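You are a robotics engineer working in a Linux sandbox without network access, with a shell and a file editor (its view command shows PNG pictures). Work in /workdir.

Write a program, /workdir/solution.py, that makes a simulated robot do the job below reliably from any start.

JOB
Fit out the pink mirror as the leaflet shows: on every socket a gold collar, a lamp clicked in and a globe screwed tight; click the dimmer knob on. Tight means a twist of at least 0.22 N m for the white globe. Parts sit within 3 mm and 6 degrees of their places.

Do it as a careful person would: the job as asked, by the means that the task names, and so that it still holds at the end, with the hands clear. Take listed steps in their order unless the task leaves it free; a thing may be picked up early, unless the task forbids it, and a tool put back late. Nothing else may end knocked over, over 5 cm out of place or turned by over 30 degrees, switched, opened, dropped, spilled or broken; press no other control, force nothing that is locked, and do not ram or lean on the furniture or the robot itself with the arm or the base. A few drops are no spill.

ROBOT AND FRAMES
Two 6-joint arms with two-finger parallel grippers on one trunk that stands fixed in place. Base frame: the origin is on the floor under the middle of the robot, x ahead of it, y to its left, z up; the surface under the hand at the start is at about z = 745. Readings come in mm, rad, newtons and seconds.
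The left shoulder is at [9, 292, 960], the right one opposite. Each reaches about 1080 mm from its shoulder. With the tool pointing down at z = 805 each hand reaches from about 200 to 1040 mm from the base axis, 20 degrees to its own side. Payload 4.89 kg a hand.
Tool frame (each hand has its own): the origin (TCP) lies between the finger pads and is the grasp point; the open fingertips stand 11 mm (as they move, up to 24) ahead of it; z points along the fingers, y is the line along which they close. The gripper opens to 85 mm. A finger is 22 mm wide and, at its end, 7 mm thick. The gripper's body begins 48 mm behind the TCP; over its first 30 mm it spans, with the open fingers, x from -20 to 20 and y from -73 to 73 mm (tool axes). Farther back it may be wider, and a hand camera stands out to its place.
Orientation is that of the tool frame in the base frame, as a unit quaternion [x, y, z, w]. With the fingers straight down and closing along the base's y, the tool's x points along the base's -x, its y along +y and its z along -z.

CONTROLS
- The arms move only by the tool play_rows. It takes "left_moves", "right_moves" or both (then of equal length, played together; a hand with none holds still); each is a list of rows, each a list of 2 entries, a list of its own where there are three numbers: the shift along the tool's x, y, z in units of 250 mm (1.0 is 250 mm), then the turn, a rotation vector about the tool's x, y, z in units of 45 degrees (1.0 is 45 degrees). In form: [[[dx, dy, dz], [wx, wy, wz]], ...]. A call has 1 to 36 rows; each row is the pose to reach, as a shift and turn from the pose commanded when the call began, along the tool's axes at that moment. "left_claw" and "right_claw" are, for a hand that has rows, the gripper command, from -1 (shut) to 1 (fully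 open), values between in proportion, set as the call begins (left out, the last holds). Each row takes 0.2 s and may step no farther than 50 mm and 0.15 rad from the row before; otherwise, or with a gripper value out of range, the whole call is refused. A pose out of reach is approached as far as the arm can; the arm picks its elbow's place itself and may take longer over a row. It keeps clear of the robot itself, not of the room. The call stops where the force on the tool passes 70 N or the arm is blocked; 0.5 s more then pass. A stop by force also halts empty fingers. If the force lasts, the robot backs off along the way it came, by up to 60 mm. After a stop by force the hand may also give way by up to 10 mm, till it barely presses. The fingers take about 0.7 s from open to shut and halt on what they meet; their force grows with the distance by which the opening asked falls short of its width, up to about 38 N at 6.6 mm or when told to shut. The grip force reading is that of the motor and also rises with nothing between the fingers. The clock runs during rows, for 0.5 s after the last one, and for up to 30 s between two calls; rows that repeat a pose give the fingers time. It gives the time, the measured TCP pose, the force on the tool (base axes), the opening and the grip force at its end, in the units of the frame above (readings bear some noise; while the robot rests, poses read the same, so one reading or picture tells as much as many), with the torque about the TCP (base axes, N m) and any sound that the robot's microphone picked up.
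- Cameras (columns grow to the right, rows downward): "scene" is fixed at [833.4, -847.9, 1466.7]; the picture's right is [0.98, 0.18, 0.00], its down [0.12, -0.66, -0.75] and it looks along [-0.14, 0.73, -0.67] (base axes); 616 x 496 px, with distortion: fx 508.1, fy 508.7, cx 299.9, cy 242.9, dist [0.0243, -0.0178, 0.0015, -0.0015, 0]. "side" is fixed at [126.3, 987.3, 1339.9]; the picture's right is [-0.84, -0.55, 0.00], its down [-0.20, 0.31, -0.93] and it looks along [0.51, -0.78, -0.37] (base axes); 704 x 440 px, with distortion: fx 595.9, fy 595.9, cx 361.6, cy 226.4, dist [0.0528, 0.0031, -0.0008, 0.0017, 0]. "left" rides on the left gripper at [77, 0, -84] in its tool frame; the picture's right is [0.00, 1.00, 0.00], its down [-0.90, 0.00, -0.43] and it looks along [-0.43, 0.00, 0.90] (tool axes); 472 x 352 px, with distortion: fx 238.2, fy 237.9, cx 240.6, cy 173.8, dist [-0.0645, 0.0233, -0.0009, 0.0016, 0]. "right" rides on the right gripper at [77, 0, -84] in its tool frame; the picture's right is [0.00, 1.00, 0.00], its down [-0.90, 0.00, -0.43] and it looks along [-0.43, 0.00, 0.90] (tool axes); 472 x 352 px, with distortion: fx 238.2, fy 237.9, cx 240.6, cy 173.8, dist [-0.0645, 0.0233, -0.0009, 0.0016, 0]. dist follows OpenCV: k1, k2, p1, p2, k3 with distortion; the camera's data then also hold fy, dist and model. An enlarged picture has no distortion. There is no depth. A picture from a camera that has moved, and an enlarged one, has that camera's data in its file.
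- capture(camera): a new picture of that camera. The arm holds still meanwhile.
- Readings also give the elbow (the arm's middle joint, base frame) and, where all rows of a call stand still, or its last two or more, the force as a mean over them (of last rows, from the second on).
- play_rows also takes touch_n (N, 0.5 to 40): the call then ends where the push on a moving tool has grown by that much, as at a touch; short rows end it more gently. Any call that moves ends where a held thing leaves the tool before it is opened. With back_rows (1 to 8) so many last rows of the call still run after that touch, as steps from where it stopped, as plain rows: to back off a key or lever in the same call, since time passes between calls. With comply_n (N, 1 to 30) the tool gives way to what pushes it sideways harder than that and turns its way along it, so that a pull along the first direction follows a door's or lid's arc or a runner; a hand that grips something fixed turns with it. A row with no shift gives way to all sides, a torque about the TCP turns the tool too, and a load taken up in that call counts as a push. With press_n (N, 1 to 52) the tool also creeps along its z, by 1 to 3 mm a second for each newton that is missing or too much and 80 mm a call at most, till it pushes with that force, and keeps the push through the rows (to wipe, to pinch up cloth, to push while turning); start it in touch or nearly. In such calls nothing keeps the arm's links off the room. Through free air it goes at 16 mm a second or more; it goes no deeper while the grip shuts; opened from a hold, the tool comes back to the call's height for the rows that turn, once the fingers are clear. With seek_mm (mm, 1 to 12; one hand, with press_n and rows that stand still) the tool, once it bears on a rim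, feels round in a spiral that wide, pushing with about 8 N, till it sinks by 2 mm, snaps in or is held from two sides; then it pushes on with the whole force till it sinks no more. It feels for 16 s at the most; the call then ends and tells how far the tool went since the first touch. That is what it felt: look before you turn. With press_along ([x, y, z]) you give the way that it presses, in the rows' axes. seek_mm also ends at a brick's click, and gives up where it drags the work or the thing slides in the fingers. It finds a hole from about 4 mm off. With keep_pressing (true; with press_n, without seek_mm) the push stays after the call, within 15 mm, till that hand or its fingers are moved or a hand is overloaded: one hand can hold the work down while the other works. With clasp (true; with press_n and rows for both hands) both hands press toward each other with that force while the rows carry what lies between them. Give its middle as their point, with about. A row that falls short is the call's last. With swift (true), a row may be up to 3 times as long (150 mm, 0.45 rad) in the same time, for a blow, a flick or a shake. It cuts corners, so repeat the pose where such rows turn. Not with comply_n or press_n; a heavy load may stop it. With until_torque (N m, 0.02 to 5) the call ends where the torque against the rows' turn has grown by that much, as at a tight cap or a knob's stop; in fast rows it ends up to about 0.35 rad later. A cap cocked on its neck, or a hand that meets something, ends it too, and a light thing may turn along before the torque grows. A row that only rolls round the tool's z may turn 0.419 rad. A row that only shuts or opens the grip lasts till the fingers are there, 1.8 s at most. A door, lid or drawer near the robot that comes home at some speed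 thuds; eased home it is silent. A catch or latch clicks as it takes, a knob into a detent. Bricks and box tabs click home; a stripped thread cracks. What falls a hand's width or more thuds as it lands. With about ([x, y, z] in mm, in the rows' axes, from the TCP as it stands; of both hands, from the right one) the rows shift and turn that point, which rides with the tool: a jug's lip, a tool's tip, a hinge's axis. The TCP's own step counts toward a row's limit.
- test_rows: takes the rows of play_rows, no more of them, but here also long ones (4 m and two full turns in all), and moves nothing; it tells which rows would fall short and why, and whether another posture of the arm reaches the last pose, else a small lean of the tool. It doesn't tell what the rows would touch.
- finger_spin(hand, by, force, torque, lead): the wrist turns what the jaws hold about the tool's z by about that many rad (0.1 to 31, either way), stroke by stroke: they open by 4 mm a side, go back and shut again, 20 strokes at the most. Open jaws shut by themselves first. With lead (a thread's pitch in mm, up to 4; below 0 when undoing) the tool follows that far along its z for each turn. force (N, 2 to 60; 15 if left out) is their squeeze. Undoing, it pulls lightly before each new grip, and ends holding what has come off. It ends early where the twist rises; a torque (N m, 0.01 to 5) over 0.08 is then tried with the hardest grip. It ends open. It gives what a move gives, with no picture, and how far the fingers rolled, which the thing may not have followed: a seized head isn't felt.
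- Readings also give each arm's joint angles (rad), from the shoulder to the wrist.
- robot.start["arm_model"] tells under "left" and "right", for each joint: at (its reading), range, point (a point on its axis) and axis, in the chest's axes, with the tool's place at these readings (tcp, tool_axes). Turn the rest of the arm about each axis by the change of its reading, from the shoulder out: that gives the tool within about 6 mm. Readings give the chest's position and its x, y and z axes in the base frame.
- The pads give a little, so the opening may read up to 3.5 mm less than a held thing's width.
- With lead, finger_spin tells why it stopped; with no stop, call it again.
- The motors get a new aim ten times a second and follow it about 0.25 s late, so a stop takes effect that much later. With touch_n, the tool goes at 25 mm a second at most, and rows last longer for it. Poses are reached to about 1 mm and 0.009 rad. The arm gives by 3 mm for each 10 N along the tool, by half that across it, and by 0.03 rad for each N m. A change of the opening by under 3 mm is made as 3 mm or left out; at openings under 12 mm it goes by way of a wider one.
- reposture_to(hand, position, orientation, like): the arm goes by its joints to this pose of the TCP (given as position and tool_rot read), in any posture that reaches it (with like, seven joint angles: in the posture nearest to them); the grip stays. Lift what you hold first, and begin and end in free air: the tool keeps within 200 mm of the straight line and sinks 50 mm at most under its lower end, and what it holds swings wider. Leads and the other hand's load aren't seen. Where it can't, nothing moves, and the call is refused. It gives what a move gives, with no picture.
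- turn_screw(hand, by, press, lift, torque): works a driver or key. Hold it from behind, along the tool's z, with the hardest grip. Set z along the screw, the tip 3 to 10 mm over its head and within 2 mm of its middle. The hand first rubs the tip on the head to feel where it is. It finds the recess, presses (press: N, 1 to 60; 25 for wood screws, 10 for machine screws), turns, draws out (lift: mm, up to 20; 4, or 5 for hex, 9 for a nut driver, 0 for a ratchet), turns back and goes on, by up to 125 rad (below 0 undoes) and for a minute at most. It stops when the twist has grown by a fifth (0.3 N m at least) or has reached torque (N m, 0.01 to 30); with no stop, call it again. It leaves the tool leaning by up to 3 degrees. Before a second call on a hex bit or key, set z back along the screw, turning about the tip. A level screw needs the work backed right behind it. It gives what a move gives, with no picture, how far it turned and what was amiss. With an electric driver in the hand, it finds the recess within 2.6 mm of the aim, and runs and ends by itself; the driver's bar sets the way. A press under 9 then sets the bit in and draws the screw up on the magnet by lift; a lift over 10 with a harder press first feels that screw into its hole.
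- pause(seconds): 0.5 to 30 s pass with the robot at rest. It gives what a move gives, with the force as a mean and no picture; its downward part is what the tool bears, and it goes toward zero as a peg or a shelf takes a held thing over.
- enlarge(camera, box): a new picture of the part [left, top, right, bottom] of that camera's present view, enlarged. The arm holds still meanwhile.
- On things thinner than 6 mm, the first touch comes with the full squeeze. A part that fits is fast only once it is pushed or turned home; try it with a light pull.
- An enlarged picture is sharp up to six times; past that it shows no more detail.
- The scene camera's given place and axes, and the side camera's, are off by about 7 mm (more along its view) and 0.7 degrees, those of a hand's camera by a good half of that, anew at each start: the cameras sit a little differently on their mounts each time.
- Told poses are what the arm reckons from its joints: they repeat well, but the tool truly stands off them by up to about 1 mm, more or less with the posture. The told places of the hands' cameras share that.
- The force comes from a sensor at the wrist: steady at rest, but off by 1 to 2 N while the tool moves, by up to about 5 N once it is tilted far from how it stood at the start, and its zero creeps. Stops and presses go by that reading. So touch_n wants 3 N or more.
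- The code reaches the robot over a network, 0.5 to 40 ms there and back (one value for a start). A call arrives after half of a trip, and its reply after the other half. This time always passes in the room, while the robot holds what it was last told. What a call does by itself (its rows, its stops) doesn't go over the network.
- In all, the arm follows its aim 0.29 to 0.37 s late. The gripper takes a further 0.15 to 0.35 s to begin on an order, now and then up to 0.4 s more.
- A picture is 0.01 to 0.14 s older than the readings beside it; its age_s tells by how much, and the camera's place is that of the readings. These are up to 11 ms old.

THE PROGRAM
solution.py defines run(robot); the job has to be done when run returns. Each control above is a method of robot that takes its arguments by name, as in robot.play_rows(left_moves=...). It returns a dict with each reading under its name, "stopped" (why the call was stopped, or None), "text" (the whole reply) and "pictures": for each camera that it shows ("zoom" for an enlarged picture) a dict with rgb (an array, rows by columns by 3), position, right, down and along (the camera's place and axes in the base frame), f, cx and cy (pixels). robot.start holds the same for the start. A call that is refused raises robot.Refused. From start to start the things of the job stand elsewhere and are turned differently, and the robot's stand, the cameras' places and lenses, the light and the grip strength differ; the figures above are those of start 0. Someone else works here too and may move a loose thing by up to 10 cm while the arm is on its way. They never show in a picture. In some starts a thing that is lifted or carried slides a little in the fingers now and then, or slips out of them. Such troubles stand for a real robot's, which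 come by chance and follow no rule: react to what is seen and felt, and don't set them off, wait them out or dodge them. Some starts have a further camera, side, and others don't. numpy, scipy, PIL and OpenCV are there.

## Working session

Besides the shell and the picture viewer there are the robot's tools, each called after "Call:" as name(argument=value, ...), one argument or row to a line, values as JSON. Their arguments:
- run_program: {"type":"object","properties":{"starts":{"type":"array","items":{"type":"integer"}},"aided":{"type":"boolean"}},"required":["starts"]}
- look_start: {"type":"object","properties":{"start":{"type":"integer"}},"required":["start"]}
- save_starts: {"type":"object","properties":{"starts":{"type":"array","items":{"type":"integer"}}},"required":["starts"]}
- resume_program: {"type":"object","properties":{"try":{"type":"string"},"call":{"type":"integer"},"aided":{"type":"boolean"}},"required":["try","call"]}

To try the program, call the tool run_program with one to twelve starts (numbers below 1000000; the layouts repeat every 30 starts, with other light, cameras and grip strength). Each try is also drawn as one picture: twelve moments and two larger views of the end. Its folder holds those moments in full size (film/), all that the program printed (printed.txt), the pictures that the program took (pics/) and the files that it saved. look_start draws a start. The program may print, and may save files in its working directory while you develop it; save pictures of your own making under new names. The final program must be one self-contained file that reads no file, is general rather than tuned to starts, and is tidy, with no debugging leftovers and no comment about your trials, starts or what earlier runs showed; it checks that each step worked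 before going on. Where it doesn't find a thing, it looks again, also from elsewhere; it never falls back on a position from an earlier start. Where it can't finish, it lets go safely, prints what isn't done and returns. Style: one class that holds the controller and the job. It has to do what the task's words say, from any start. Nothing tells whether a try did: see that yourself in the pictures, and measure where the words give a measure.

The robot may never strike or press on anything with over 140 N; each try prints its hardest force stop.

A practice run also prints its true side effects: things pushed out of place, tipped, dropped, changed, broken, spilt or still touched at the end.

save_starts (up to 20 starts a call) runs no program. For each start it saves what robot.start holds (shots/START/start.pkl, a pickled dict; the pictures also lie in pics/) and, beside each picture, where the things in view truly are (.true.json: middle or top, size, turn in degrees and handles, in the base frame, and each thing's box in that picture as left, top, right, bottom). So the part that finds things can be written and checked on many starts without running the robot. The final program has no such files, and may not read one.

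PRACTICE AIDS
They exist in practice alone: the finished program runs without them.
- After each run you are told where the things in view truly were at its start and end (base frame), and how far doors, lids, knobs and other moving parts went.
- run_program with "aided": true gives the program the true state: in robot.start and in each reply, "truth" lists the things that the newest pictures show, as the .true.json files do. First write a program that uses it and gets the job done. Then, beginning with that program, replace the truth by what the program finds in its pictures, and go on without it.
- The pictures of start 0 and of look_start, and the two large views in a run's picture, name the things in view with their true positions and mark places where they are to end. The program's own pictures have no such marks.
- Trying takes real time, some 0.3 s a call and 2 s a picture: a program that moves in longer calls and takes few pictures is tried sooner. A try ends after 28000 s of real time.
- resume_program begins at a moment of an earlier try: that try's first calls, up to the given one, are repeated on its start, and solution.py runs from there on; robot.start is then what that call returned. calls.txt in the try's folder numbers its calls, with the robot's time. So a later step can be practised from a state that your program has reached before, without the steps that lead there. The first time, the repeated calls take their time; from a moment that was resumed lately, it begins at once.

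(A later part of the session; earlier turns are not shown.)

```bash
    """Whether two finds lie so near each other that they must be the same thing."""
    if {a.kind, b.kind} == {"lamp", "holder"}:
        return False
    return any(apart(one.core, point) < RADIUS[other.kind] + 2 for one, other in ((a, b), (b, a))
               for point in (other.core, (other.core + other.p) / 2, other.p))


# ---------------------------------------------------------------- grips

def nearer_hand(point):
    return "left" if point[1] > 0 else "right"


def fingertip(width):
    """How far the fingertips stand ahead of the TCP at this opening."""
    return np.interp(width, [15, 30, 45, 60, 85], [24.3, 23.6, 22.1, 19.0, 10.9])


def finger_corners(width, side):
    profile = ((-0.7, 0.5), (8, 0.5), (15, -6), (-0.7, -50), (15, -50))
    return np.array([(x, side * (width / 2 + y), fingertip(width) + z)
                     for x in (-11.5, 11.5) for y, z in profile])


@lru_cache(maxsize=None)
def hand_outline(width, opening):
    """Points on the side of the hand that leads, as it shuts from an opening to a width."""
    tip, pad = fingertip(width), np.linspace(-11, 11, 7)
    parts = [lattice(pad, np.linspace(width / 2 + 1, opening / 2 + 7.5, 6), tip),
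             lattice(pad, opening / 2 + np.array([4, 10.5, 14]), fingertip(opening) - 5),
             lattice([-11, 11], opening / 2 + np.array([0, 7, 14]), tip - 20),
             lattice([-14, 0, 14], opening / 2 + np.array([18, 25, 33]), tip - 40),
             lattice([-20, 0, 20], [0, 20, 40, 60, 73], -48),
             lattice([-58, 60, 80, 105], [0, 24], -60),
             lattice([-60, 0, 60], [0, 60], -150)]
    half = np.vstack([points.reshape(-1, 3) for points in parts])
    return np.vstack([half, half * [1, -1, 1]])


def ways_to_grip(kind, axis):
    """Every grip worth weighing for a part whose axis points this way.

    A grip's use is "fit" if the part can go onto the mirror as held, "pass" if the other hand can
    take it over along its axis, and "shift" if it only serves to move the part elsewhere. Its
    offset leads from the part's origin to the TCP.
    """
    grips = []

    def add(use, R, point, width, depths, cost):
        """Add grips whose fingertips go these depths past a point of the part."""
        lean = np.degrees(angle(R[:, 2], -UP))
        for shallower, depth in enumerate(depths):
            for play, tightness in ((13, 0), (6, 2)):
                grips.append(Record(use=use, R=R, width=width, opening=width + play,
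                                    offset=point + R[:, 2] * (depth - fingertip(width)),
                                    cost=cost + 0.06 * lean + 2 * shallower ** 2 + tightness))

    leans = [rot([0, lean, 0]) for lean in np.radians([0, 12, -12, 24, -24, 36, -36])]
    if axis[2] > 0.75:
        width, depths = {"collar": (41, (-1.3, -3, -4.5)), "knob": (25, (-3, -6, -9)),
                         "lamp": (13.5, (-13,)), "globe": (44, (-17.8,))}[kind]
        height = max(0, -depths[0] - 3)
        for direction in heading(turns(24)):
            add("fit", frame(-axis, direction), 0 * axis, width, depths, 0)
            for lean in leans[:5]:
                R = frame(-UP, direction) @ lean
                if abs(R[:, 1] @ axis) < 0.15 and kind != "lamp":
                    add("shift", R, axis * height, width, np.add(depths, height), 1)
        return grips
    width, depths, heights, skews = {
        "collar": (41, (8, 4), (4.5,), (0,)), "knob": (25, (10, 6), (-5, 8), (0,)),
        "lamp": (15, (6.2, 4.7, 3.4), (0, 6, 12, 20, 27, -5), (0, 10, -10)),
        "globe": (44, (14, 9, 5), (30.5,), (0, 12, -12, 24, -24, 35, -35))}[kind]
    for skew in skews:
        for way in (-1, 1):
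            for lean in leans:
                R = spin(np.radians(skew)) @ frame(-UP, way * axis) @ lean
                spread = np.degrees(angle(R[:, 2], -axis))
                passes = kind != "collar" and way < 0 and 80 < spread < 122 and abs(skew) < 30
                for height in heights:
                    add("pass" if passes and height == heights[0] else "shift", R, axis * height,
                        width, depths, 0.06 * abs(skew) + 0.08 * abs(spread - 94))
    if kind == "lamp" and abs(axis[2]) < 0.3:
        for way in (-1, 1):
            R = frame(-UP, way * np.cross(UP, axis))
            for aside in (0, 6, -6):
                add("shift", R, axis * 9.5 + R[:, 0] * aside, 35, depths[:2], 3 + abs(aside) / 6)
    return grips


# ---------------------------------------------------------------- pictures

def place_camera(picture, mount):
    """The camera of a picture, corrected for how it sits on its mount (shift and turn)."""
    u, _, vt = np.linalg.svd(np.column_stack([picture[k] for k in ("right", "down", "along")]))
    return Record(eye=np.asarray(picture["position"]) + u @ vt @ mount[:3],
                  axes=u @ vt @ rot(mount[3:]), focus=picture["f"],
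                  centre=np.array([picture["cx"], picture["cy"]]), picture=picture)


def table_colour(picture):
    """The colour of the plain, light surfaces that fill most of a wide picture."""
    rgb = picture["rgb"].reshape(-1, 3) + 1.0
    light = rgb[rgb.sum(1) > np.median(rgb.sum(1))]
    return np.median(light / light[:, 1:2], 0) * np.median(light[:, 1])


def develop(view, white):
    """Add to a view the masks of its tints and its edge field (doubled-angle gradient)."""
    blur = np.interp(view.focus, [400, 1400], [0.9, 1.3])
    rgb = cv2.GaussianBlur((view.picture["rgb"] / white).astype(np.float32), (0, 0), blur)
    total = rgb.sum(-1) + 0.1
    red, yellow = (rgb[..., 0] - rgb[..., 1]) / total, (rgb[..., 1] - rgb[..., 2]) / total
    masks = dict(gold=(yellow > 0.12) | ((yellow > 0.04) & (total > 3.8)),
                 yellow=yellow > 0.19,
                 brown=(yellow > 0.04) & (yellow < 0.15) & (red > 0.03) & (total < 3.8),
                 pink=(red > 0.05) & (yellow < 0.03),
                 blue=red + yellow < -0.08,
                 white=(np.abs(red) < 0.04) & (np.abs(yellow) < 0.045) & (total > 1.2),
                 black=(red + yellow > -0.1) & (yellow < 0.05) & (red < 0.04) & (total < 1.7))
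    view.tints = {name: mask.astype(np.float32) for name, mask in masks.items()}
    gx, gy = (cv2.Sobel(np.sqrt(rgb), cv2.CV_32F, *order) for order in ((1, 0), (0, 1)))
    noise = 8 * np.median((gx * gx + gy * gy).sum(-1)) + 0.003
    view.edges = np.dstack([(gx * gx - gy * gy).sum(-1), (2 * gx * gy).sum(-1)]) / noise
    view.clear = np.pad(np.ones(np.subtract(total.shape, 6), np.uint8), 3)
    return view


def project(view, points):
    local = (points - view.eye) @ view.axes
    return local[..., :2] / np.maximum(local[..., 2:], 1.0) * view.focus + view.centre


def sample(image, pixels, kind=cv2.INTER_LINEAR):
    grid = pixels.reshape(len(pixels), -1, 2).astype(np.float32)
    return cv2.remap(image, grid, None, kind).reshape(pixels.shape[:-1] + image.shape[2:])


def shows(view, points):
    """Whether the points lie in the picture and are not masked out."""
    return sample(view.clear, project(view, points), cv2.INTER_NEAREST) > 0


def mask_out(view, corners):
    """Rule out the part of a view that the body with these corners covers."""
    if ((corners - view.eye) @ view.axes[:, 2] > 20).all():
        cv2.fillConvexPoly(view.clear, cv2.convexHull(project(view, corners).astype(np.int32)), 0)


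def mosaic(views, points, tint):
    """The share of the views in which each point has this tint."""
    shown = [shows(view, points) for view in views]
    tinted = [sample(view.tints[tint], project(view, points)) for view in views]
    return (np.multiply(tinted, shown).sum(0) / np.maximum(sum(shown), 1)).astype(np.float32)


def edge_evidence(view, pixels, along, kind=cv2.INTER_LINEAR):
    """0 to 1: how clearly an edge runs through the pixels in the direction along."""
    field = sample(view.edges, pixels, kind)
    x, y = np.moveaxis(unit(along), -1, 0)
    energy = 2 * (field[..., 0] * (y * y - x * x) - field[..., 1] * 2 * x * y)
    energy = np.maximum(energy - np.hypot(field[..., 0], field[..., 1]), 0)
    return energy / (energy + 1)


def roundness(view, centres, radius):
    """How much of the outline of a ball at each centre the picture shows."""
    sight = unit(centres - view.eye)[:, :, None]
    u = unit(np.cross(sight, [1, 0, 0]))
    spokes = np.cos(turns(20))[:, None] * u + np.sin(turns(20))[:, None] * np.cross(sight, u)
    rim = centres[:, :, None] + spokes * radius
    along = project(view, rim + np.cross(sight, spokes)) - project(view, rim)
    return np.max([edge_evidence(view, project(view, rim + spokes * slack), along)
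                   for slack in (-1.2, 0, 1.2)], 0).mean(-1)


def spot(kind, view, ground, step):
    """Points of a lattice over the ground at which a thing of this kind seems to lie."""
    shape = SHAPES[kind]
    points = ground + UP * shape.poses[0][2]
    tint = mosaic([view], points, shape.tint)
    radius = apart(square(12 * step, 25), UP)
    inner, outer, needed = {"collar": (12, 20, 0.55), "lamp": (0, 5.5, 0.45), "globe": (0, 16, 0.8),
                            "knob": (0, 10, 0.8), "holder": (0, 9, 0.55)}[kind]
    patch = (radius >= inner) & (radius <= outer)
    response = cv2.filter2D(tint, -1, patch / patch.sum(), borderType=cv2.BORDER_CONSTANT)
    likely = response > needed
    if kind == "globe":
        response = roundness(view, points, shape.ball[1])
        likely &= response > 0.3
    response = ndimage.gaussian_filter(response, 0.6 if kind == "globe" else 1.5)
    peaks = likely & (response == ndimage.maximum_filter(response, int(1.6 * outer / step) | 1))
    return points[peaks][np.argsort(-response[peaks])]


def scatter(pose, shifts, rotations=((0, 0, 0),), pivot=0.0):
    """Guesses round a pose: every shift with every turn about the point at this height."""
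    pivots = np.repeat(placed(pose, UP * pivot) + np.reshape(shifts, (-1, 3)), len(rotations), 0)
    axes = np.tile(rot(rotations) @ pose.R, (np.size(shifts) // 3, 1, 1))
    return pivots - axes[:, :, 2] * pivot, axes


def guesses(shape, poses, locate):
    """Guesses for these ways to rest; locate gives the core's place from its height."""
    places, axes = [], []
    for tilt, count, height in poses:
        for yaw in turns(count) / (2 if shape.block else 1):
            axes.append(spin(yaw) @ rot([0, np.radians(tilt), 0]))
            places.append(locate(height) - axes[-1][:, 2] * shape.core)
    return np.array(places), np.array(axes)


def edges_near(shape, view, p, R, steps):
    """For each pose and outline point: the edges that lie these steps across the outline, how
    the point moves across it as the pose shifts and turns, and whether the view shows it."""
    local, tangent, visible = outline(shape, np.einsum("bij,bi->bj", R, view.eye - p))
    arm, tangent = local @ R.transpose(0, 2, 1), tangent @ R.transpose(0, 2, 1)
    points = arm + p[:, None]
    normal = unit(np.cross(tangent, points - view.eye))
    pixels = project(view, points)[:, :, None]
    along = project(view, points + tangent)[:, :, None] - pixels
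    across = project(view, points + normal)[:, :, None] - pixels
    evidence = edge_evidence(view, pixels + across * steps[:, None], along, cv2.INTER_CUBIC)
    middle = evidence[..., 1:-1]
    crest = (middle >= evidence[..., :-2]) & (middle > evidence[..., 2:])
    seen = visible & shows(view, points)
    jacobian = np.concatenate([normal, np.cross(arm, normal)], -1)
    return middle * crest * seen[..., None], jacobian, seen


FLAT = (0.02, 0.02, 1e4, 1e7, 1e7, 2)  # a hold that keeps a thing level and at its height


def fit(shape, views, p, R, reaches, hold=(0.02, 0.02, 0.02, 2, 2, 2)):
    """Pull guessed poses onto the pictures' edges and return the best, with its quality (0 to 1).

    reaches are the search widths of the rounds, each of which keeps the best third of the
    guesses; hold is how stiffly each guess keeps its place along and about x, y and z.
    """
    moved = np.zeros((len(p), 6))
    for reach in reaches:
        pixel = min(np.linalg.norm(p[0] - view.eye) / view.focus for view in views)
        reach = max(reach, 2 * pixel)
        steps = np.linspace(-reach, reach, 2 * int(np.clip(reach / pixel, 7, 20)) + 1)
        per_view = [edges_near(shape, view, p, R, steps) for view in views]
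        peaks, jacobian, seen = (np.concatenate(each, 1) for each in zip(*per_view))
        change = np.zeros((len(p), 6, 1))
        for width in (0.6, 0.45, 0.35, 0.3):
            pull = peaks * np.exp(-0.5 * ((steps[1:-1] - jacobian @ change) / (width * reach)) ** 2)
            target = (pull @ steps[1:-1] / (pull.sum(-1) + 1e-6))[..., None]
            weighted = (jacobian * pull.max(-1, keepdims=True)).transpose(0, 2, 1)
            change = np.linalg.solve(weighted @ jacobian + np.diag(hold),
                                     weighted @ target - (moved * hold)[..., None])
        moved = moved + change[..., 0]
        p, R = p + change[:, :3, 0], rot(change[:, 3:, 0]) @ R
        quality = pull.max(-1).sum(1) / np.maximum(seen.sum(1), 20)
        if shape.tint:
            spots = p[:, None] + shape.spots @ R.transpose(0, 2, 1)
            quality *= np.minimum(1, 0.2 + mosaic(views, spots, shape.tint).mean(1))
        best = np.argsort(-(quality - 0.25) * seen.sum(1))[:len(p) // 3 + 1]
        p, R, moved, quality = p[best], R[best], moved[best], quality[best]
    return Record(p=p[0], R=R[0], quality=quality[0])


def closure(shape, views, pose):
    """How well the weaker sides of a fitted outline show, from 0 to 1."""
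    sums, counts = np.zeros(8), np.zeros(8)
    for view in views:
        eye = (view.eye - pose.p) @ pose.R
        local, tangent, visible = (each[0] for each in outline(shape, eye[None]))
        points = placed(pose, local)
        pixels, keep = project(view, points), visible & shows(view, points)
        along = project(view, points + tangent @ pose.R.T) - pixels
        across = unit(along[:, ::-1] * [1, -1])
        evidence = np.max([edge_evidence(view, pixels + across * slack, along)
                           for slack in (-1, 0, 1)], 0)
        spokes = pixels - project(view, core_of(pose, shape))
        sectors = np.floor(bearing(spokes.T) * 4 / np.pi).astype(int) % 8
        sums += np.bincount(sectors[keep], evidence[keep], 8)
        counts += np.bincount(sectors[keep], minlength=8)
    return np.sort(sums / np.maximum(counts, 1))[1:5].mean()
E
cat > src/b_job.py <<'E'


class MirrorFitter:
    """Drives both arms through the job. A step that goes wrong raises RuntimeError."""

    def __init__(self, robot):
        self.robot = robot
        self.now = dict(robot.start)  # the newest readings
        self.arms = {hand: self.read_arm(hand) for hand in HANDS}
        self.aim = {hand: self.pose(hand) for hand in HANDS}  # the commanded poses
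        self.held = {hand: None for hand in HANDS}  # each held part's pose in its tool's axes
        self.level = 745.0 - TABLE  # the top of the mat, until it has been felt
        self.mat = self.mirror = None
        self.things = []  # what lies loose on the table
        self.fitted = {kind: set() for kind in PLACES}
        self.slack_globes = set()
        self.searches = self.mishaps = self.pulls = 0

    # ------------------------------------------------------------ arms

    def read_arm(self, hand):
        """The arm's joints in the base frame, and its camera's place and lens."""
        told, picture = self.now["arm_model"][hand], self.now["pictures"][hand]
        chest = Record(p=np.array(self.now["chest position"]), R=np.array(self.now["chest axes"]).T)
        tool = Record(p=np.array(told["tcp"]), R=np.array(told["tool_axes"]).T)
        camera = place_camera(picture, np.zeros(6))
        return Record(rest=np.array(told["at"]), limits=np.array(told["range"]),
                      pivots=placed(chest, np.array(told["point"])),
                      axes=np.array(told["axis"]) @ chest.R.T, tool=compose(chest, tool),
                      sense=np.sign(np.dot(told["axis"][6], told["tool_axes"][2])),
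                      camera=relative(self.pose(hand), Record(p=camera.eye, R=camera.axes)),
                      lens=camera, mount=np.zeros(6), white=table_colour(picture))

    def call(self, control, **arguments):
        reply = getattr(self.robot, control)(**arguments)
        self.now.update(reply)
        return reply

    def pose(self, hand):
        return Record(p=np.array(self.now[hand + "_position"], float),
                      R=Rotation.from_quat(self.now[hand + "_tool_rot"]).as_matrix())

    def width(self, hand):
        return self.now[hand + "_width"]

    def foot(self, hand):
        return self.arms[hand].pivots[0]

    def outward(self, hand, point):
        """The level direction from the arm's foot to a point."""
        return unit((point - self.foot(hand)) * [1, 1, 0])

    def joints(self, hand, p, R):
        """The joint angles for a pose of the TCP, or None if it lies out of reach."""
        arm, foot = self.arms[hand], self.foot(hand)
        change = np.zeros(7)
        change[0] = arm.axes[0, 2] * (bearing(p - foot) - bearing(arm.tool.p - foot))
        for _ in range(25):
            link, axes, pivots = Record(p=np.zeros(3), R=np.eye(3)), [], []
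            for axis, pivot, turn in zip(arm.axes, arm.pivots, rot(arm.axes * change[:, None])):
                axes.append(link.R @ axis)
                pivots.append(placed(link, pivot))
                link = compose(link, Record(p=pivot - turn @ pivot, R=turn))
            tool, axes = compose(link, arm.tool), np.array(axes[:6])
            error = np.r_[(p - tool.p) / 300, R[:, 2] - tool.R[:, 2]]
            if np.linalg.norm(error) < 2e-3:
                q = arm.rest + change
                q[6] = wrapped(q[6] + rotvec(tool.R.T @ R)[2] * arm.sense, 2 * np.pi)
                room = np.minimum(q - arm.limits[:, 0], arm.limits[:, 1] - q)
                return q if q[3] > 0.17 and room.min() >= 0 and room[6] > 0.06 else None
            jacobian = np.hstack([np.cross(axes, tool.p - pivots[:6]) / 300,
                                  np.cross(axes, tool.R[:, 2])])
            step = np.linalg.solve(jacobian @ jacobian.T + 1e-3 * np.eye(6), jacobian @ error)
            change[:6] += step / max(1, 2 * np.abs(step).max())
        return None

    def reaches(self, hand, p, R):
        return self.joints(hand, p, R) is not None

    def nearest(self, hand, p, R):
        """This pose, drawn toward the arm's foot as far as its reach and the leaflet demand."""
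        for back in (0, 4, 8, 14, 20, 26, 33, 42, 60, 90, 130, 180):
            pose = Record(p=p - self.outward(hand, p) * back, R=R)
            blocked = self.mat and self.in_leaflet(placed(pose, hand_outline(0, 0)), 10).any()
            if not blocked and self.reaches(hand, pose.p, R):
                return pose
        return Record(p=p, R=R)

    def downward(self, hand, point, yaw=0.0):
        """Fingers down, with the camera toward the arm's foot or turned from there by yaw."""
        return frame(-UP, -spin(yaw) @ self.outward(hand, point))

    def play(self, hand, poses, opening=None, **options):
        """Send the tool through these poses, one row each, and return the last reply."""
        if opening is not None:
            options[hand + "_claw"] = float(np.clip(opening / 42.5 - 1, -1, 1))
        while poses:
            rows, turned, last = [], 0.0, self.aim[hand]
            for pose in poses[:36]:
                turned += np.linalg.norm(rotvec(last.R.T @ pose.R))
                if turned > 3.05:  # a row can't tell more than half a turn
                    break
                row, last = relative(self.aim[hand], pose), pose
                rows.append([(row.p / 250).tolist(), (rotvec(row.R) * 4 / np.pi).tolist()])
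            reply = self.call("play_rows", **{hand + "_moves": rows}, **options)
            poses, self.aim[hand] = poses[len(rows):], last
            if reply["stopped"]:
                self.aim[hand] = self.pose(hand)
                break
        return reply

    def move(self, hand, *goals, opening=None, rest=0, **options):
        """Go through free air in straight legs, rolling the way that the wrist allows."""
        off = relative(self.aim[hand], self.pose(hand))
        if np.linalg.norm(off.p) > 3 or np.linalg.norm(rotvec(off.R)) > 0.02:
            self.aim[hand] = self.pose(hand)
        last, wrist, poses = self.aim[hand], self.now[hand + "_joint angles"][6], []
        sense = self.arms[hand].sense
        for goal in goals:
            shift, tilt = goal.p - last.p, swing(last.R[:, 2], goal.R[:, 2])
            roll = rotvec((rot(tilt) @ last.R).T @ goal.R)[2]
            q = self.joints(hand, goal.p, goal.R)
            if q is not None:
                roll += 2 * np.pi * round((sense * (q[6] - wrist) - roll) / (2 * np.pi))
                wrist = q[6]
            turn = np.hypot(roll, np.linalg.norm(tilt))
            count = int(max(np.linalg.norm(shift) / 48, turn / 0.145)) + 1
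            poses += [Record(p=last.p + shift * u, R=rot(tilt * u) @ last.R @ spin(roll * u))
                      for u in np.arange(1, count + 1) / count]
            last = goal
        reply = self.play(hand, poses + poses[-1:] * rest, opening, **options)
        if reply["stopped"]:
            raise RuntimeError(f"the {hand} hand was stopped: {reply['stopped']}")
        if np.linalg.norm(self.pose(hand).p - last.p) > 15:
            raise RuntimeError(f"the {hand} hand fell short of its goal")

    def settle(self, hand, *goals, **options):
        """Go to a pose, then take out the error that the arm is left with if that is large."""
        self.move(hand, *goals, rest=2, **options)
        error = relative(self.pose(hand), goals[-1])
        if np.linalg.norm(error.p) > 1 or np.linalg.norm(rotvec(error.R)) > 0.015:
            self.play(hand, [compose(self.aim[hand], error)] * 2)

    def slide(self, hand, shift, step=15.0, **options):
        """Shift the tool in a straight line, in rows of at most this step."""
        count = int(np.linalg.norm(shift) / step) + 1
        poses = [shifted(self.aim[hand], shift * k / count) for k in range(1, count + 1)]
        return self.play(hand, poses, **options)

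    def feel(self, hand, goal, step=5.0):
        """Take the TCP gently toward a point, and tell whether it touched something on the way."""
        return bool(self.slide(hand, goal - self.pose(hand).p, step, touch_n=5)["stopped"])

    def set_grip(self, hand, opening):
        self.play(hand, [self.aim[hand]], opening)

    def route(self, hand, goal):
        """Way points to a pose: up, across clear of the leaflet, and down."""
        here, height = self.aim[hand], self.level + TRAVEL
        ends = [shifted(end, UP * max(0, height - end.p[2])) for end in (here, goal)]
        camera_path = np.linspace(ends[0].p, ends[1].p, 12) + UP * 60
        if self.mat and self.in_leaflet(camera_path, 115).any():
            beyond = [max(0, relative(self.mat, end).p[0] - self.mat.half[0]) for end in ends]
            ends[1:1] = [shifted(end, -self.mat.R[:, 0] * by) for end, by in zip(ends, beyond)]
        points, last = [], here
        for end in [self.nearest(hand, end.p, end.R) for end in ends]:
            if np.linalg.norm(end.p - last.p) > 1 and np.linalg.norm(end.p - goal.p) > 1:
                points.append(end)
            last = end
        return points + [goal]

    def park(self, hand):
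        aside = np.array([450.0, 740 * SIDE[hand], self.level + TRAVEL + 50])
        if apart(self.aim[hand].p, aside) > 20:
            self.move(hand, *self.route(hand, Record(p=aside, R=self.downward(hand, aside))))

    def travel(self, hand, goal, opening=None, rest=0):
        """Take one hand to a pose, with the other one out of its way."""
        self.park(OTHER[hand])
        self.move(hand, *self.route(hand, goal), opening=opening, rest=rest)

    # ------------------------------------------------------------ looking

    def look(self, hand, point=None, half=None):
        """A view from the hand's camera of half mm to either side of a point, or of everything."""
        arm = self.arms[hand]
        size = np.array(arm.lens.picture["rgb"].shape[1::-1])
        box = np.r_[0, 0, size]
        if point is not None:
            camera = compose(self.pose(hand), arm.camera)
            local = (point - camera.p) @ camera.R
            scale = arm.lens.focus / local[2]
            span = size * np.clip(half * scale / size[0], 1 / 12, 1 / 2)
            middle = np.clip(local[:2] * scale + arm.lens.centre, span, size - span)
            box = np.r_[middle - span, middle + span]
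        reply = self.robot.enlarge(camera=hand, box=[int(round(edge)) for edge in box])
        view = develop(place_camera(reply["pictures"]["zoom"], arm.mount), arm.white)
        other = self.pose(OTHER[hand])
        nearer = np.sign((view.eye - other.p) @ other.R[:, 1])
        for owner, side in ((hand, 1), (hand, -1), (OTHER[hand], nearer)):
            mask_out(view, placed(self.pose(owner), finger_corners(self.width(owner), side)))
        return view

    def look_down(self, hand, point, height, half, yaw=0.0, aside=0.0, back=0.0):
        """Bring the camera to a height over a point and view it."""
        R = self.downward(hand, point, yaw)
        eye = point + R @ [0.21 * height + back, aside, -height]
        self.travel(hand, self.nearest(hand, eye - R @ self.arms[hand].camera.p, R),
                    None if self.held[hand] else 85, rest=2)
        return self.look(hand, point, half)

    def variation(self):
        """A turn that changes with each mishap, so that a second look differs from the first."""
        return (0.0, 0.5, -0.5)[self.mishaps % 3]

    # ------------------------------------------------------------ the mat and the mirror

    def floor(self, points, margin=0.0):
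        """The height of the table, the mat or the mirror's face under the points."""
        return self.level + np.where(within(points, self.mirror, margin), FACE,
                                     np.where(within(points, self.mat, margin), 0, TABLE))

    def in_leaflet(self, points, margin=0.0):
        """Whether the points lie in or behind the leaflet that leans at the back of the mat."""
        local = (points - self.mat.p) @ self.mat.R
        depth = local[..., 0] - self.mat.half[0] - 8 + margin
        return (((depth > 0.5 * (local[..., 2] - TABLE)) & (np.abs(local[..., 1]) < 208 + margin))
                | (depth > 190))

    def post(self, place):
        return Record(p=placed(self.mirror, POSTS[place]), R=self.mirror.R)

    def seat(self, kind, point):
        """The pose of a part that is home on the post at this point."""
        return Record(p=at_height(point, self.level + HOME[kind]), R=self.mirror.R)

    def fixtures(self):
        """Points on each of the posts and the parts that have been fitted to them."""
        posts = [self.post(place).p for place in range(len(POSTS))]
        return ([top + STUMP for top in posts[:6]] + [posts[6] + 0.3 * STUMP]
                + [placed(self.seat(kind, posts[place]), SKINS[kind])
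                   for kind, places in self.fitted.items() for place in places])

    def find_mat(self, views):
        """Lay a rectangle round the large blue patches of the table."""
        step = 2.0
        ground = lattice(np.arange(250, 1150, step), np.arange(-750, 750, step), self.level)
        blue = ndimage.binary_opening(mosaic(views, ground, "blue") > 0.4, iterations=2)
        labels, count = ndimage.label(blue)
        sizes = np.bincount(labels[blue], minlength=count + 1)
        if sizes.sum() * step ** 2 < 40000:
            raise RuntimeError("the mat is not in view")
        points = ground[sizes[labels] > 0.15 * sizes.max()][:, :2].astype(np.float32)
        centre, sides, degrees = cv2.minAreaRect(points)
        yaw = np.radians(degrees) + (np.pi / 2 if sides[0] > sides[1] else 0)
        self.mat = Record(p=np.r_[centre, self.level], R=spin(wrapped(yaw, np.pi)),
                          half=np.sort(sides) / 2 + step / 2)

    def find_mirror(self, views):
        """Match the pink frame over the whole mat, then fit the edge of the glass."""
        step, half = 4.0, np.array([112.5, 145.0])
        ground = self.mat.p + lattice(np.arange(-440, 360, step), np.arange(-480, 480, step))
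        pink = mosaic(views, ground + UP * FACE, "pink") * ~self.in_leaflet(ground)
        patch, matches = square(50 * step, 101), []
        for yaw in turns(90):
            body = Record(p=np.zeros(3), R=spin(yaw), half=half)
            glass = Record(p=body.R[:, 0] * 21, R=body.R, half=np.array([81, 84]))
            band = within(patch, body) & ~within(patch, glass)
            template = (1.7 * band - 0.7 * within(patch, body, 25)).astype(np.float32)
            match = cv2.matchTemplate(pink, template, cv2.TM_CCORR)
            row, column = np.unravel_index(match.argmax(), match.shape)
            matches.append(Record(p=ground[row + 50, column + 50], R=body.R,
                                  quality=match.max() / band.sum()))
        best = max(matches, key=lambda each: each.quality)
        if best.quality < 0.35:
            raise RuntimeError("the mirror is not in view")
        tried = scatter(best, square(7, 3), np.outer([-0.04, 0, 0.04], UP))
        seen = fit(GLASS, views, *tried, (8, 4, 2), FLAT)
        self.mirror = Record(p=seen.p, R=seen.R, half=half)

    def relocate_mirror(self, hand):
        self.find_mirror([self.look_down(hand, self.mirror.p + UP * FACE, 300, 300, aside=aside)
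                          for aside in (-50, 50)])
        self.things = [thing for thing in self.things if not within(thing.core, self.mirror)]

    def get_bearings(self):
        """Find the mat and the mirror from high over the front of the table."""
        for x, lean in ((430, 0.26), (520, 0.1), (380, 0.4)):
            R, views = frame([np.sin(lean), 0, -np.cos(lean)], BACK), []
            for hand in HANDS:
                high = np.array([x, 230 * SIDE[hand], self.level + 330])
                self.move(hand, Record(p=high, R=R), opening=85)
            for hand in HANDS:
                self.arms[hand].white = table_colour(self.look(hand).picture)
                views.append(self.look(hand))
            try:
                self.find_mat(views)
                self.find_mirror(views)
                return views
            except RuntimeError as trouble:
                print(f"Looking again: {trouble}")
        raise RuntimeError("the mirror was not found")

    def touch_level(self, hand, place):
        """Learn the mat's height, as this arm reckons it, by a touch on the top of a socket."""
        top = self.post(place).p
        self.travel(hand, Record(p=top + UP * (fingertip(0) + 18), R=self.downward(hand, top)), 0)
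        touched = self.feel(hand, top + UP * (fingertip(0) - 14), 3)
        level = self.pose(hand).p[2] - fingertip(0) - SOCKET_TOP
        self.move(hand, shifted(self.aim[hand], UP * 30))
        if not touched or abs(level - self.level) > 8:
            raise RuntimeError("the socket was not felt where it was seen")
        self.level = self.mat.p[2] = self.mirror.p[2] = level

    def remounted(self, hand, view):
        """The view with its camera placed by the newest estimate of the mount."""
        return altered(view, **vars(place_camera(view.picture, self.arms[hand].mount)))

    def adjust_camera(self, hand, views, doubt):
        """Find the camera's mount and the mirror's place that best explain views of sockets."""
        arm, sightings = self.arms[hand], []
        for place, view in views:
            view = self.remounted(hand, view)
            seen = fit(SOCKET, [view], *scatter(self.post(place), square(doubt, 7)),
                       (doubt / 3, doubt / 6, doubt / 12), FLAT)
            if seen.quality > 0.25:
                sightings.append((place, view.picture, project(view, seen.p)))
        if len(sightings) < 7:
            raise RuntimeError("too few sockets were seen")

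        def mirror_for(x):
            return altered(self.mirror, p=self.mirror.p + np.r_[x[6:8], 0],
                           R=spin(x[8]) @ self.mirror.R)

        def misses(x):
            errors = []
            for place, picture, pixel in sightings:
                view, top = place_camera(picture, x[:6]), placed(mirror_for(x), POSTS[place])
                scale = np.linalg.norm(top - view.eye) / view.focus
                errors.append((project(view, top) - pixel) * scale)
            return np.r_[np.ravel(errors), x[:3] / 30, x[3:6] * 15]

        found = least_squares(misses, np.r_[arm.mount, 0, 0, 0], loss="soft_l1", f_scale=0.3,
                              x_scale=[1, 1, 1, 0.005, 0.005, 0.005, 1, 1, 0.005])
        if np.median(np.abs(found.fun)) > 0.5:
            raise RuntimeError("the views of the sockets disagree")
        arm.mount, self.mirror = found.x[:6], mirror_for(found.x)

    def calibrate(self, hand):
        """Work out how the camera sits on its mount from views of the sockets at several turns."""
        arm, views = self.arms[hand], []
        places = sorted(range(6), key=lambda place: apart(self.post(place).p, self.foot(hand)))[:4]
        middle = np.mean([self.post(place).p for place in places[:2]], 0)
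        for yaw, height in ((-1.7, 106), (0, 196), (0, 106), (1.7, 106)):
            R = self.downward(hand, middle, yaw + self.variation())
            self.travel(hand, self.nearest(hand, middle + R @ [-10, 0, -height], R), 85, rest=3)
            camera = compose(self.pose(hand), arm.camera)
            for place in places:
                local = relative(camera, self.post(place)).p
                if abs(local[0]) < 0.8 * local[2] and -0.6 < local[1] / local[2] < 0.3:
                    views.append((place, self.look(hand, self.post(place).p, 35)))
        self.adjust_camera(hand, views, 12)
        self.touch_level(hand, places[0])
        self.adjust_camera(hand, views, 4)

    def prepare(self):
        """Find the mirror, calibrate both cameras on it and list the loose things."""
        views = self.get_bearings()
        for hand in HANDS:
            self.calibrate(hand)
        self.find_mat([self.remounted(hand, view) for hand, view in zip(HANDS, views)])
        for hand, centre in self.patches():
            self.scan(hand, centre)

    # ------------------------------------------------------------ loose things

    def globe_poses(self, core):
        """The ways in which a globe with its ball here can have its neck's rim on the ground."""
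        if core[2] > self.floor(core, 12) + 28.5:
            return [(0, 1, 0)]
        rim = np.array([SHAPES["globe"].core, 15.3])
        floors = self.floor(core + circle(30, 0, 12))
        heights = core[2] - np.unique(np.linspace(floors.min(), floors.max(), 3))
        tilts = bearing(rim) + np.arccos(np.clip(heights / np.linalg.norm(rim), -1, 1))
        return [(np.degrees(tilt), 60, 0) for tilt in tilts]

    def recognise(self, kind, views, eye, point):
        """The pose that best suits a thing of this kind, seen from an eye in line with a point."""
        shape, floor, reaches = SHAPES[kind], self.floor(point), (5, 3, 1.5, 0.8)

        def on_sight_line(height):
            return eye + (point - eye) * (floor + height - eye[2]) / (point - eye)[2]

        def resting(hold):
            return fit(shape, views, *guesses(shape, shape.poses, on_sight_line), reaches, hold)

        if kind == "holder":
            thing = resting(FLAT)
        elif len(views) == 1:
            thing = resting((0.02, 0.02, 1, 2e4, 2e4, 2))
        elif kind == "globe":
            tried = guesses(BALL, [(0, 1, height) for height in (13, 22, 31)], on_sight_line)
            core = core_of(fit(BALL, views, *tried, reaches), BALL)
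            thing = fit(shape, views, *guesses(shape, self.globe_poses(core), lambda height: core),
                        reaches[1:], (0.02, 0.02, 0.02, 3e3, 3e3, 2))
        else:
            poses = shape.poses + shape.odd_poses
            first = fit(shape, views, *guesses(shape, poses, on_sight_line), reaches)
            core = core_of(first, shape)
            thing = fit(shape, views, *guesses(shape, poses, lambda height: core), reaches[1:])
            if first.quality > thing.quality + 0.03:
                thing = first
            if kind == "lamp":
                level = resting((0.02, 0.02, 300, 2e4, 2e4, 2))
                thing = level if level.quality > max(0.3, thing.quality - 0.13) else thing
            if angle(thing.R[:, 2], UP) < STANDING[kind]:
                thing = altered(thing, p=core_of(thing, shape) - UP * shape.core, R=np.eye(3))
        return altered(thing, kind=kind, core=core_of(thing, shape), failures=0)

    def lies_loose(self, thing, views):
        """Whether a find is well in view and rests where a loose thing can."""
        rim = thing.core + circle(RADIUS[thing.kind], 0, 6)
        gap = placed(thing, SKINS[thing.kind][::7])[:, 2].min() - self.floor(thing.core, 20)
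        return (any(shows(view, rim).sum() >= 5 for view in views) and -50 < gap < 28
                and thing.core[2] > self.level + TABLE - 3 and not self.in_leaflet(thing.core, 5))

    def find_things(self, kind, views, ground, step):
        """The loose things of a kind that the views show over a lattice of the ground."""
        tried, found = [], []
        for view in views:
            for point in spot(kind, view, ground, step):
                if (self.in_leaflet(point, 5)
                        or any(apart(point, old) < 0.7 * RADIUS[kind] for old in tried)):
                    continue
                tried.append(point)
                thing = self.recognise(kind, views, view.eye, point)
                if (thing.quality > 0.3 and closure(SHAPES[kind], views, thing) > 0.55
                        and self.lies_loose(thing, views)):
                    found.append(thing)
        return found

    def take_stock(self, views, centre, half):
        """Bring the list of loose things up to date from some views, and return what they show."""
        step, seen = 2.0, []
        ground = centre * [1, 1, 0] + lattice(*[np.arange(-half, half, step)] * 2)
        ground[..., 2] = ndimage.gaussian_filter(self.floor(ground), 4)
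        for body in self.fixtures():
            for view in views:
                mask_out(view, body[::5])
        found = [thing for kind in SHAPES for thing in self.find_things(kind, views, ground, step)]
        for thing in sorted(found, key=lambda thing: -thing.quality):
            if not any(overlap(thing, other) for other in seen):
                seen.append(thing)
        unseen = []
        for old in self.things:
            same = [thing for thing in seen if overlap(thing, old)]
            for thing in same:
                thing.failures = max(thing.failures, old.failures)
            if not same and (old.kind == "holder" or apart(old.core, centre) > 30):
                unseen.append(old)
        self.things = seen + unseen
        return seen

    def patches(self, shift=0.0):
        """The hands and the middles of the patches in which the table is looked over."""
        back = self.mat.half[0] + shift
        return [(hand, placed(self.mat, np.array([back + x, SIDE[hand] * (y + 1.5 * shift), 0])))
                for hand in HANDS[::-1]
                for y, xs in ((160, (-390, -190, 0)), (460, (0, -190, -390))) for x in xs]

    def scan(self, hand, centre, yaw=0.0):
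        self.take_stock([self.look_down(hand, centre, 330, 200, yaw)], centre, 260)

    def loose(self, kind):
        return [thing for thing in self.things if thing.kind == kind]

    def vacant(self, kind):
        """The places that still lack this kind of part."""
        return [place for place in PLACES[kind] if place not in self.fitted[kind]]

    def search(self, kind, near):
        """Look the table over, outward from a point, until enough parts of a kind are known.

        Each search looks from other places than the one before.
        """
        self.searches += 1
        shift, yaw = ((0, 0.0), (-95, 0.7), (45, -0.7))[self.searches % 3]
        patches = sorted(self.patches(shift), key=lambda patch: apart(patch[1], near))
        for hand, centre in [(nearer_hand(near), at_height(near, self.level))] + patches:
            self.scan(hand, centre, yaw)
            if sum(thing.failures < 3 for thing in self.loose(kind)) >= len(self.vacant(kind)):
                return

    def close_up(self, hand, thing):
        """What lies round a thing, as measured in near views. A slender lamp takes a third view."""
        point = at_height(thing.core, self.floor(thing.core))
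        offsets = [(-45, 0), (45, 0)] + [(0, 70)] * (thing.kind == "lamp")
        views = [self.look_down(hand, point, 245, 105, self.variation(), aside, back)
                 for aside, back in offsets]
        return self.take_stock(views, point, 120)
E
cat > src/b_work.py <<'E'

    # ------------------------------------------------------------ planning

    def relief(self, thing, half=130):
        """A function that tells how high all else stands within a margin of points near a thing."""
        ground = thing.core + square(half, 2 * half + 1)
        heights = self.floor(ground).astype(np.float32)
        clouds = self.fixtures()
        for other in self.things:
            if other is not thing:
                clouds.append(placed(other, SKINS[other.kind]))
                if other.kind == "lamp" and other.R[2, 2] > 0.9:
                    clouds.append(other.p + 1.3 * STUMP)  # the holder that it stands in
        cloud = np.vstack(clouds)
        cells = np.rint(cloud[:, :2] - ground[0, 0, :2]).astype(int)
        keep = ((cells >= 0) & (cells <= 2 * half)).all(1)
        np.maximum.at(heights, tuple(cells[keep].T), cloud[keep, 2])

        def height(points, margin):
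            disc = cv2.getStructuringElement(cv2.MORPH_ELLIPSE, (2 * margin + 1,) * 2)
            under = np.clip(np.rint(points[..., :2] - ground[0, 0, :2]).astype(int), 0, 2 * half)
            return cv2.dilate(heights, disc)[under[..., 0], under[..., 1]]

        return height

    def grips(self, thing):
        """Each hand's best grip on a thing for each use, weighed by how near it comes to others."""
        grips, height = ways_to_grip(thing.kind, thing.R[:, 2]), self.relief(thing)
        points = np.array([thing.p + grip.offset + hand_outline(grip.width, grip.opening) @ grip.R.T
                           for grip in grips])
        costs = np.array([grip.cost for grip in grips])
        for margin, penalty in ((-8, 200), (-2, CLASH + 1), (2, 4), (7, 4)):
            costs += penalty * self.in_leaflet(points, margin).any(1)
        for margin, air, penalty, rate in ((1, 0.6, CLASH + 1, 5), (2, 0.9, 4, 0), (4, 0.9, 1.5, 0)):
            depth = (height(points, margin) + air - points[..., 2]).max(1)
            costs += (depth > 0) * (penalty + rate * depth)
        return [grip for hand in HANDS for grip in self.within_reach(hand, thing, grips, costs)]

    def within_reach(self, hand, thing, grips, costs):
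        """Of these grips on a thing, the cheapest for each use that the hand can get to."""
        outward, best, too_far = self.outward(hand, thing.core), {}, set()
        if apart(thing.core, self.foot(OTHER[hand])) < ELBOW_ROOM or not any(
                self.reaches(hand, thing.core + UP * 60, frame(lean * outward - UP, -outward))
                for lean in (0, 0.7)):
            return []
        costs = costs + 0.3 * np.array([grip.R[:, 0] @ outward for grip in grips])
        for index in np.argsort(costs):
            grip = grips[index]
            if costs[index] > 150 or len(best) == 2:
                break
            if grip.use not in best and grip.R.tobytes() not in too_far:
                p, way = thing.p + grip.offset, grip.R[:, 2] if grip.use == "fit" else -UP
                if self.reaches(hand, p - way * 50, grip.R):
                    best[grip.use] = altered(grip, hand=hand, thing=thing, p=p, way=way,
                                             cost=costs[index])
                else:
                    too_far.add(grip.R.tobytes())
        return list(best.values())

    def serves(self, hand, place):
        """Whether this hand can work upright on a place of the mirror."""
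        above = at_height(self.post(place).p, self.level + CLEAR["globe"] + 43)
        return self.reaches(hand, above, self.downward(hand, above))

    def choose(self, things, places):
        """The best grip on any of these things, with the place that its part is to go to.

        Its place is None if the part must first be set down elsewhere.
        """
        served = {hand: [place for place in places if self.serves(hand, place)] for hand in HANDS}
        options = [grip for thing in things for grip in self.grips(thing)]
        if not options:
            for thing in things:
                thing.failures += 2
            raise RuntimeError(f"no {things[0].kind} can be reached")
        for grip in options:
            grip.fitter = OTHER[grip.hand] if grip.use == "pass" else grip.hand
            grip.place = None
            if grip.use != "shift" and served[grip.fitter]:
                grip.place = max(served[grip.fitter], key=lambda place: (
                    place not in served[OTHER[grip.fitter]], self.post(place).p[0]))

        def cost(grip):
            thing = grip.thing
            if grip.place is None:
                detour = 20 + 20 * (thing.kind == "lamp" and grip.use == "fit")
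            else:
                rivals = sum(other.fitter == grip.fitter and other.place is not None
                             for other in options)
                detour = 0.7 * rivals - 4 * (grip.place not in served[OTHER[grip.fitter]])
            return (grip.cost + detour + 12 * thing.failures + 100 * max(0, 0.45 - thing.quality)
                    - 40 * within(thing.core, self.mirror))

        return min(options, key=cost)

    def free_spots(self, near):
        """Level, open spots that both hands reach, the handiest first."""
        grid = lattice(np.arange(-self.mat.half[0] - 100, 60, 10), np.arange(-400, 401, 10))
        spots = placed(self.mat, grid.reshape(-1, 3))
        spots[:, 2] = self.floor(spots, 48)
        good = (spots[:, 2] == self.floor(spots, -32)) & ~within(spots, self.mirror, 60)
        for hand in HANDS:
            distance = apart(spots, self.foot(hand))
            good &= (distance > ELBOW_ROOM + 20) & (distance < 860)
        room = np.min([apart(spots, thing.core) - RADIUS[thing.kind] for thing in self.things]
                      + [np.full(len(spots), 60.0)], 0)
        cost = apart(spots, near) + 8 * (self.level - spots[:, 2]) + 30 * (60 - room)
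        return spots[good][np.argsort(cost[good])]

    # ------------------------------------------------------------ picking up and setting down

    def part(self, hand):
        """The pose of the part in this hand."""
        return compose(self.pose(hand), self.held[hand])

    def tool_for(self, hand, origin, R):
        """The pose of the tool, turned like R, that has the held part's origin at this point."""
        return Record(p=origin - R @ self.held[hand].p, R=R)

    def close_on(self, hand, kind, pose, width):
        """Shut the fingers on a part that has this pose and should be this wide."""
        self.set_grip(hand, 0)
        if abs(self.width(hand) - width) > 4:
            raise RuntimeError(f"the {hand} hand did not get the {kind}")
        self.held[hand] = altered(relative(self.pose(hand), pose), kind=kind, width=self.width(hand))

    def check_hold(self, hand):
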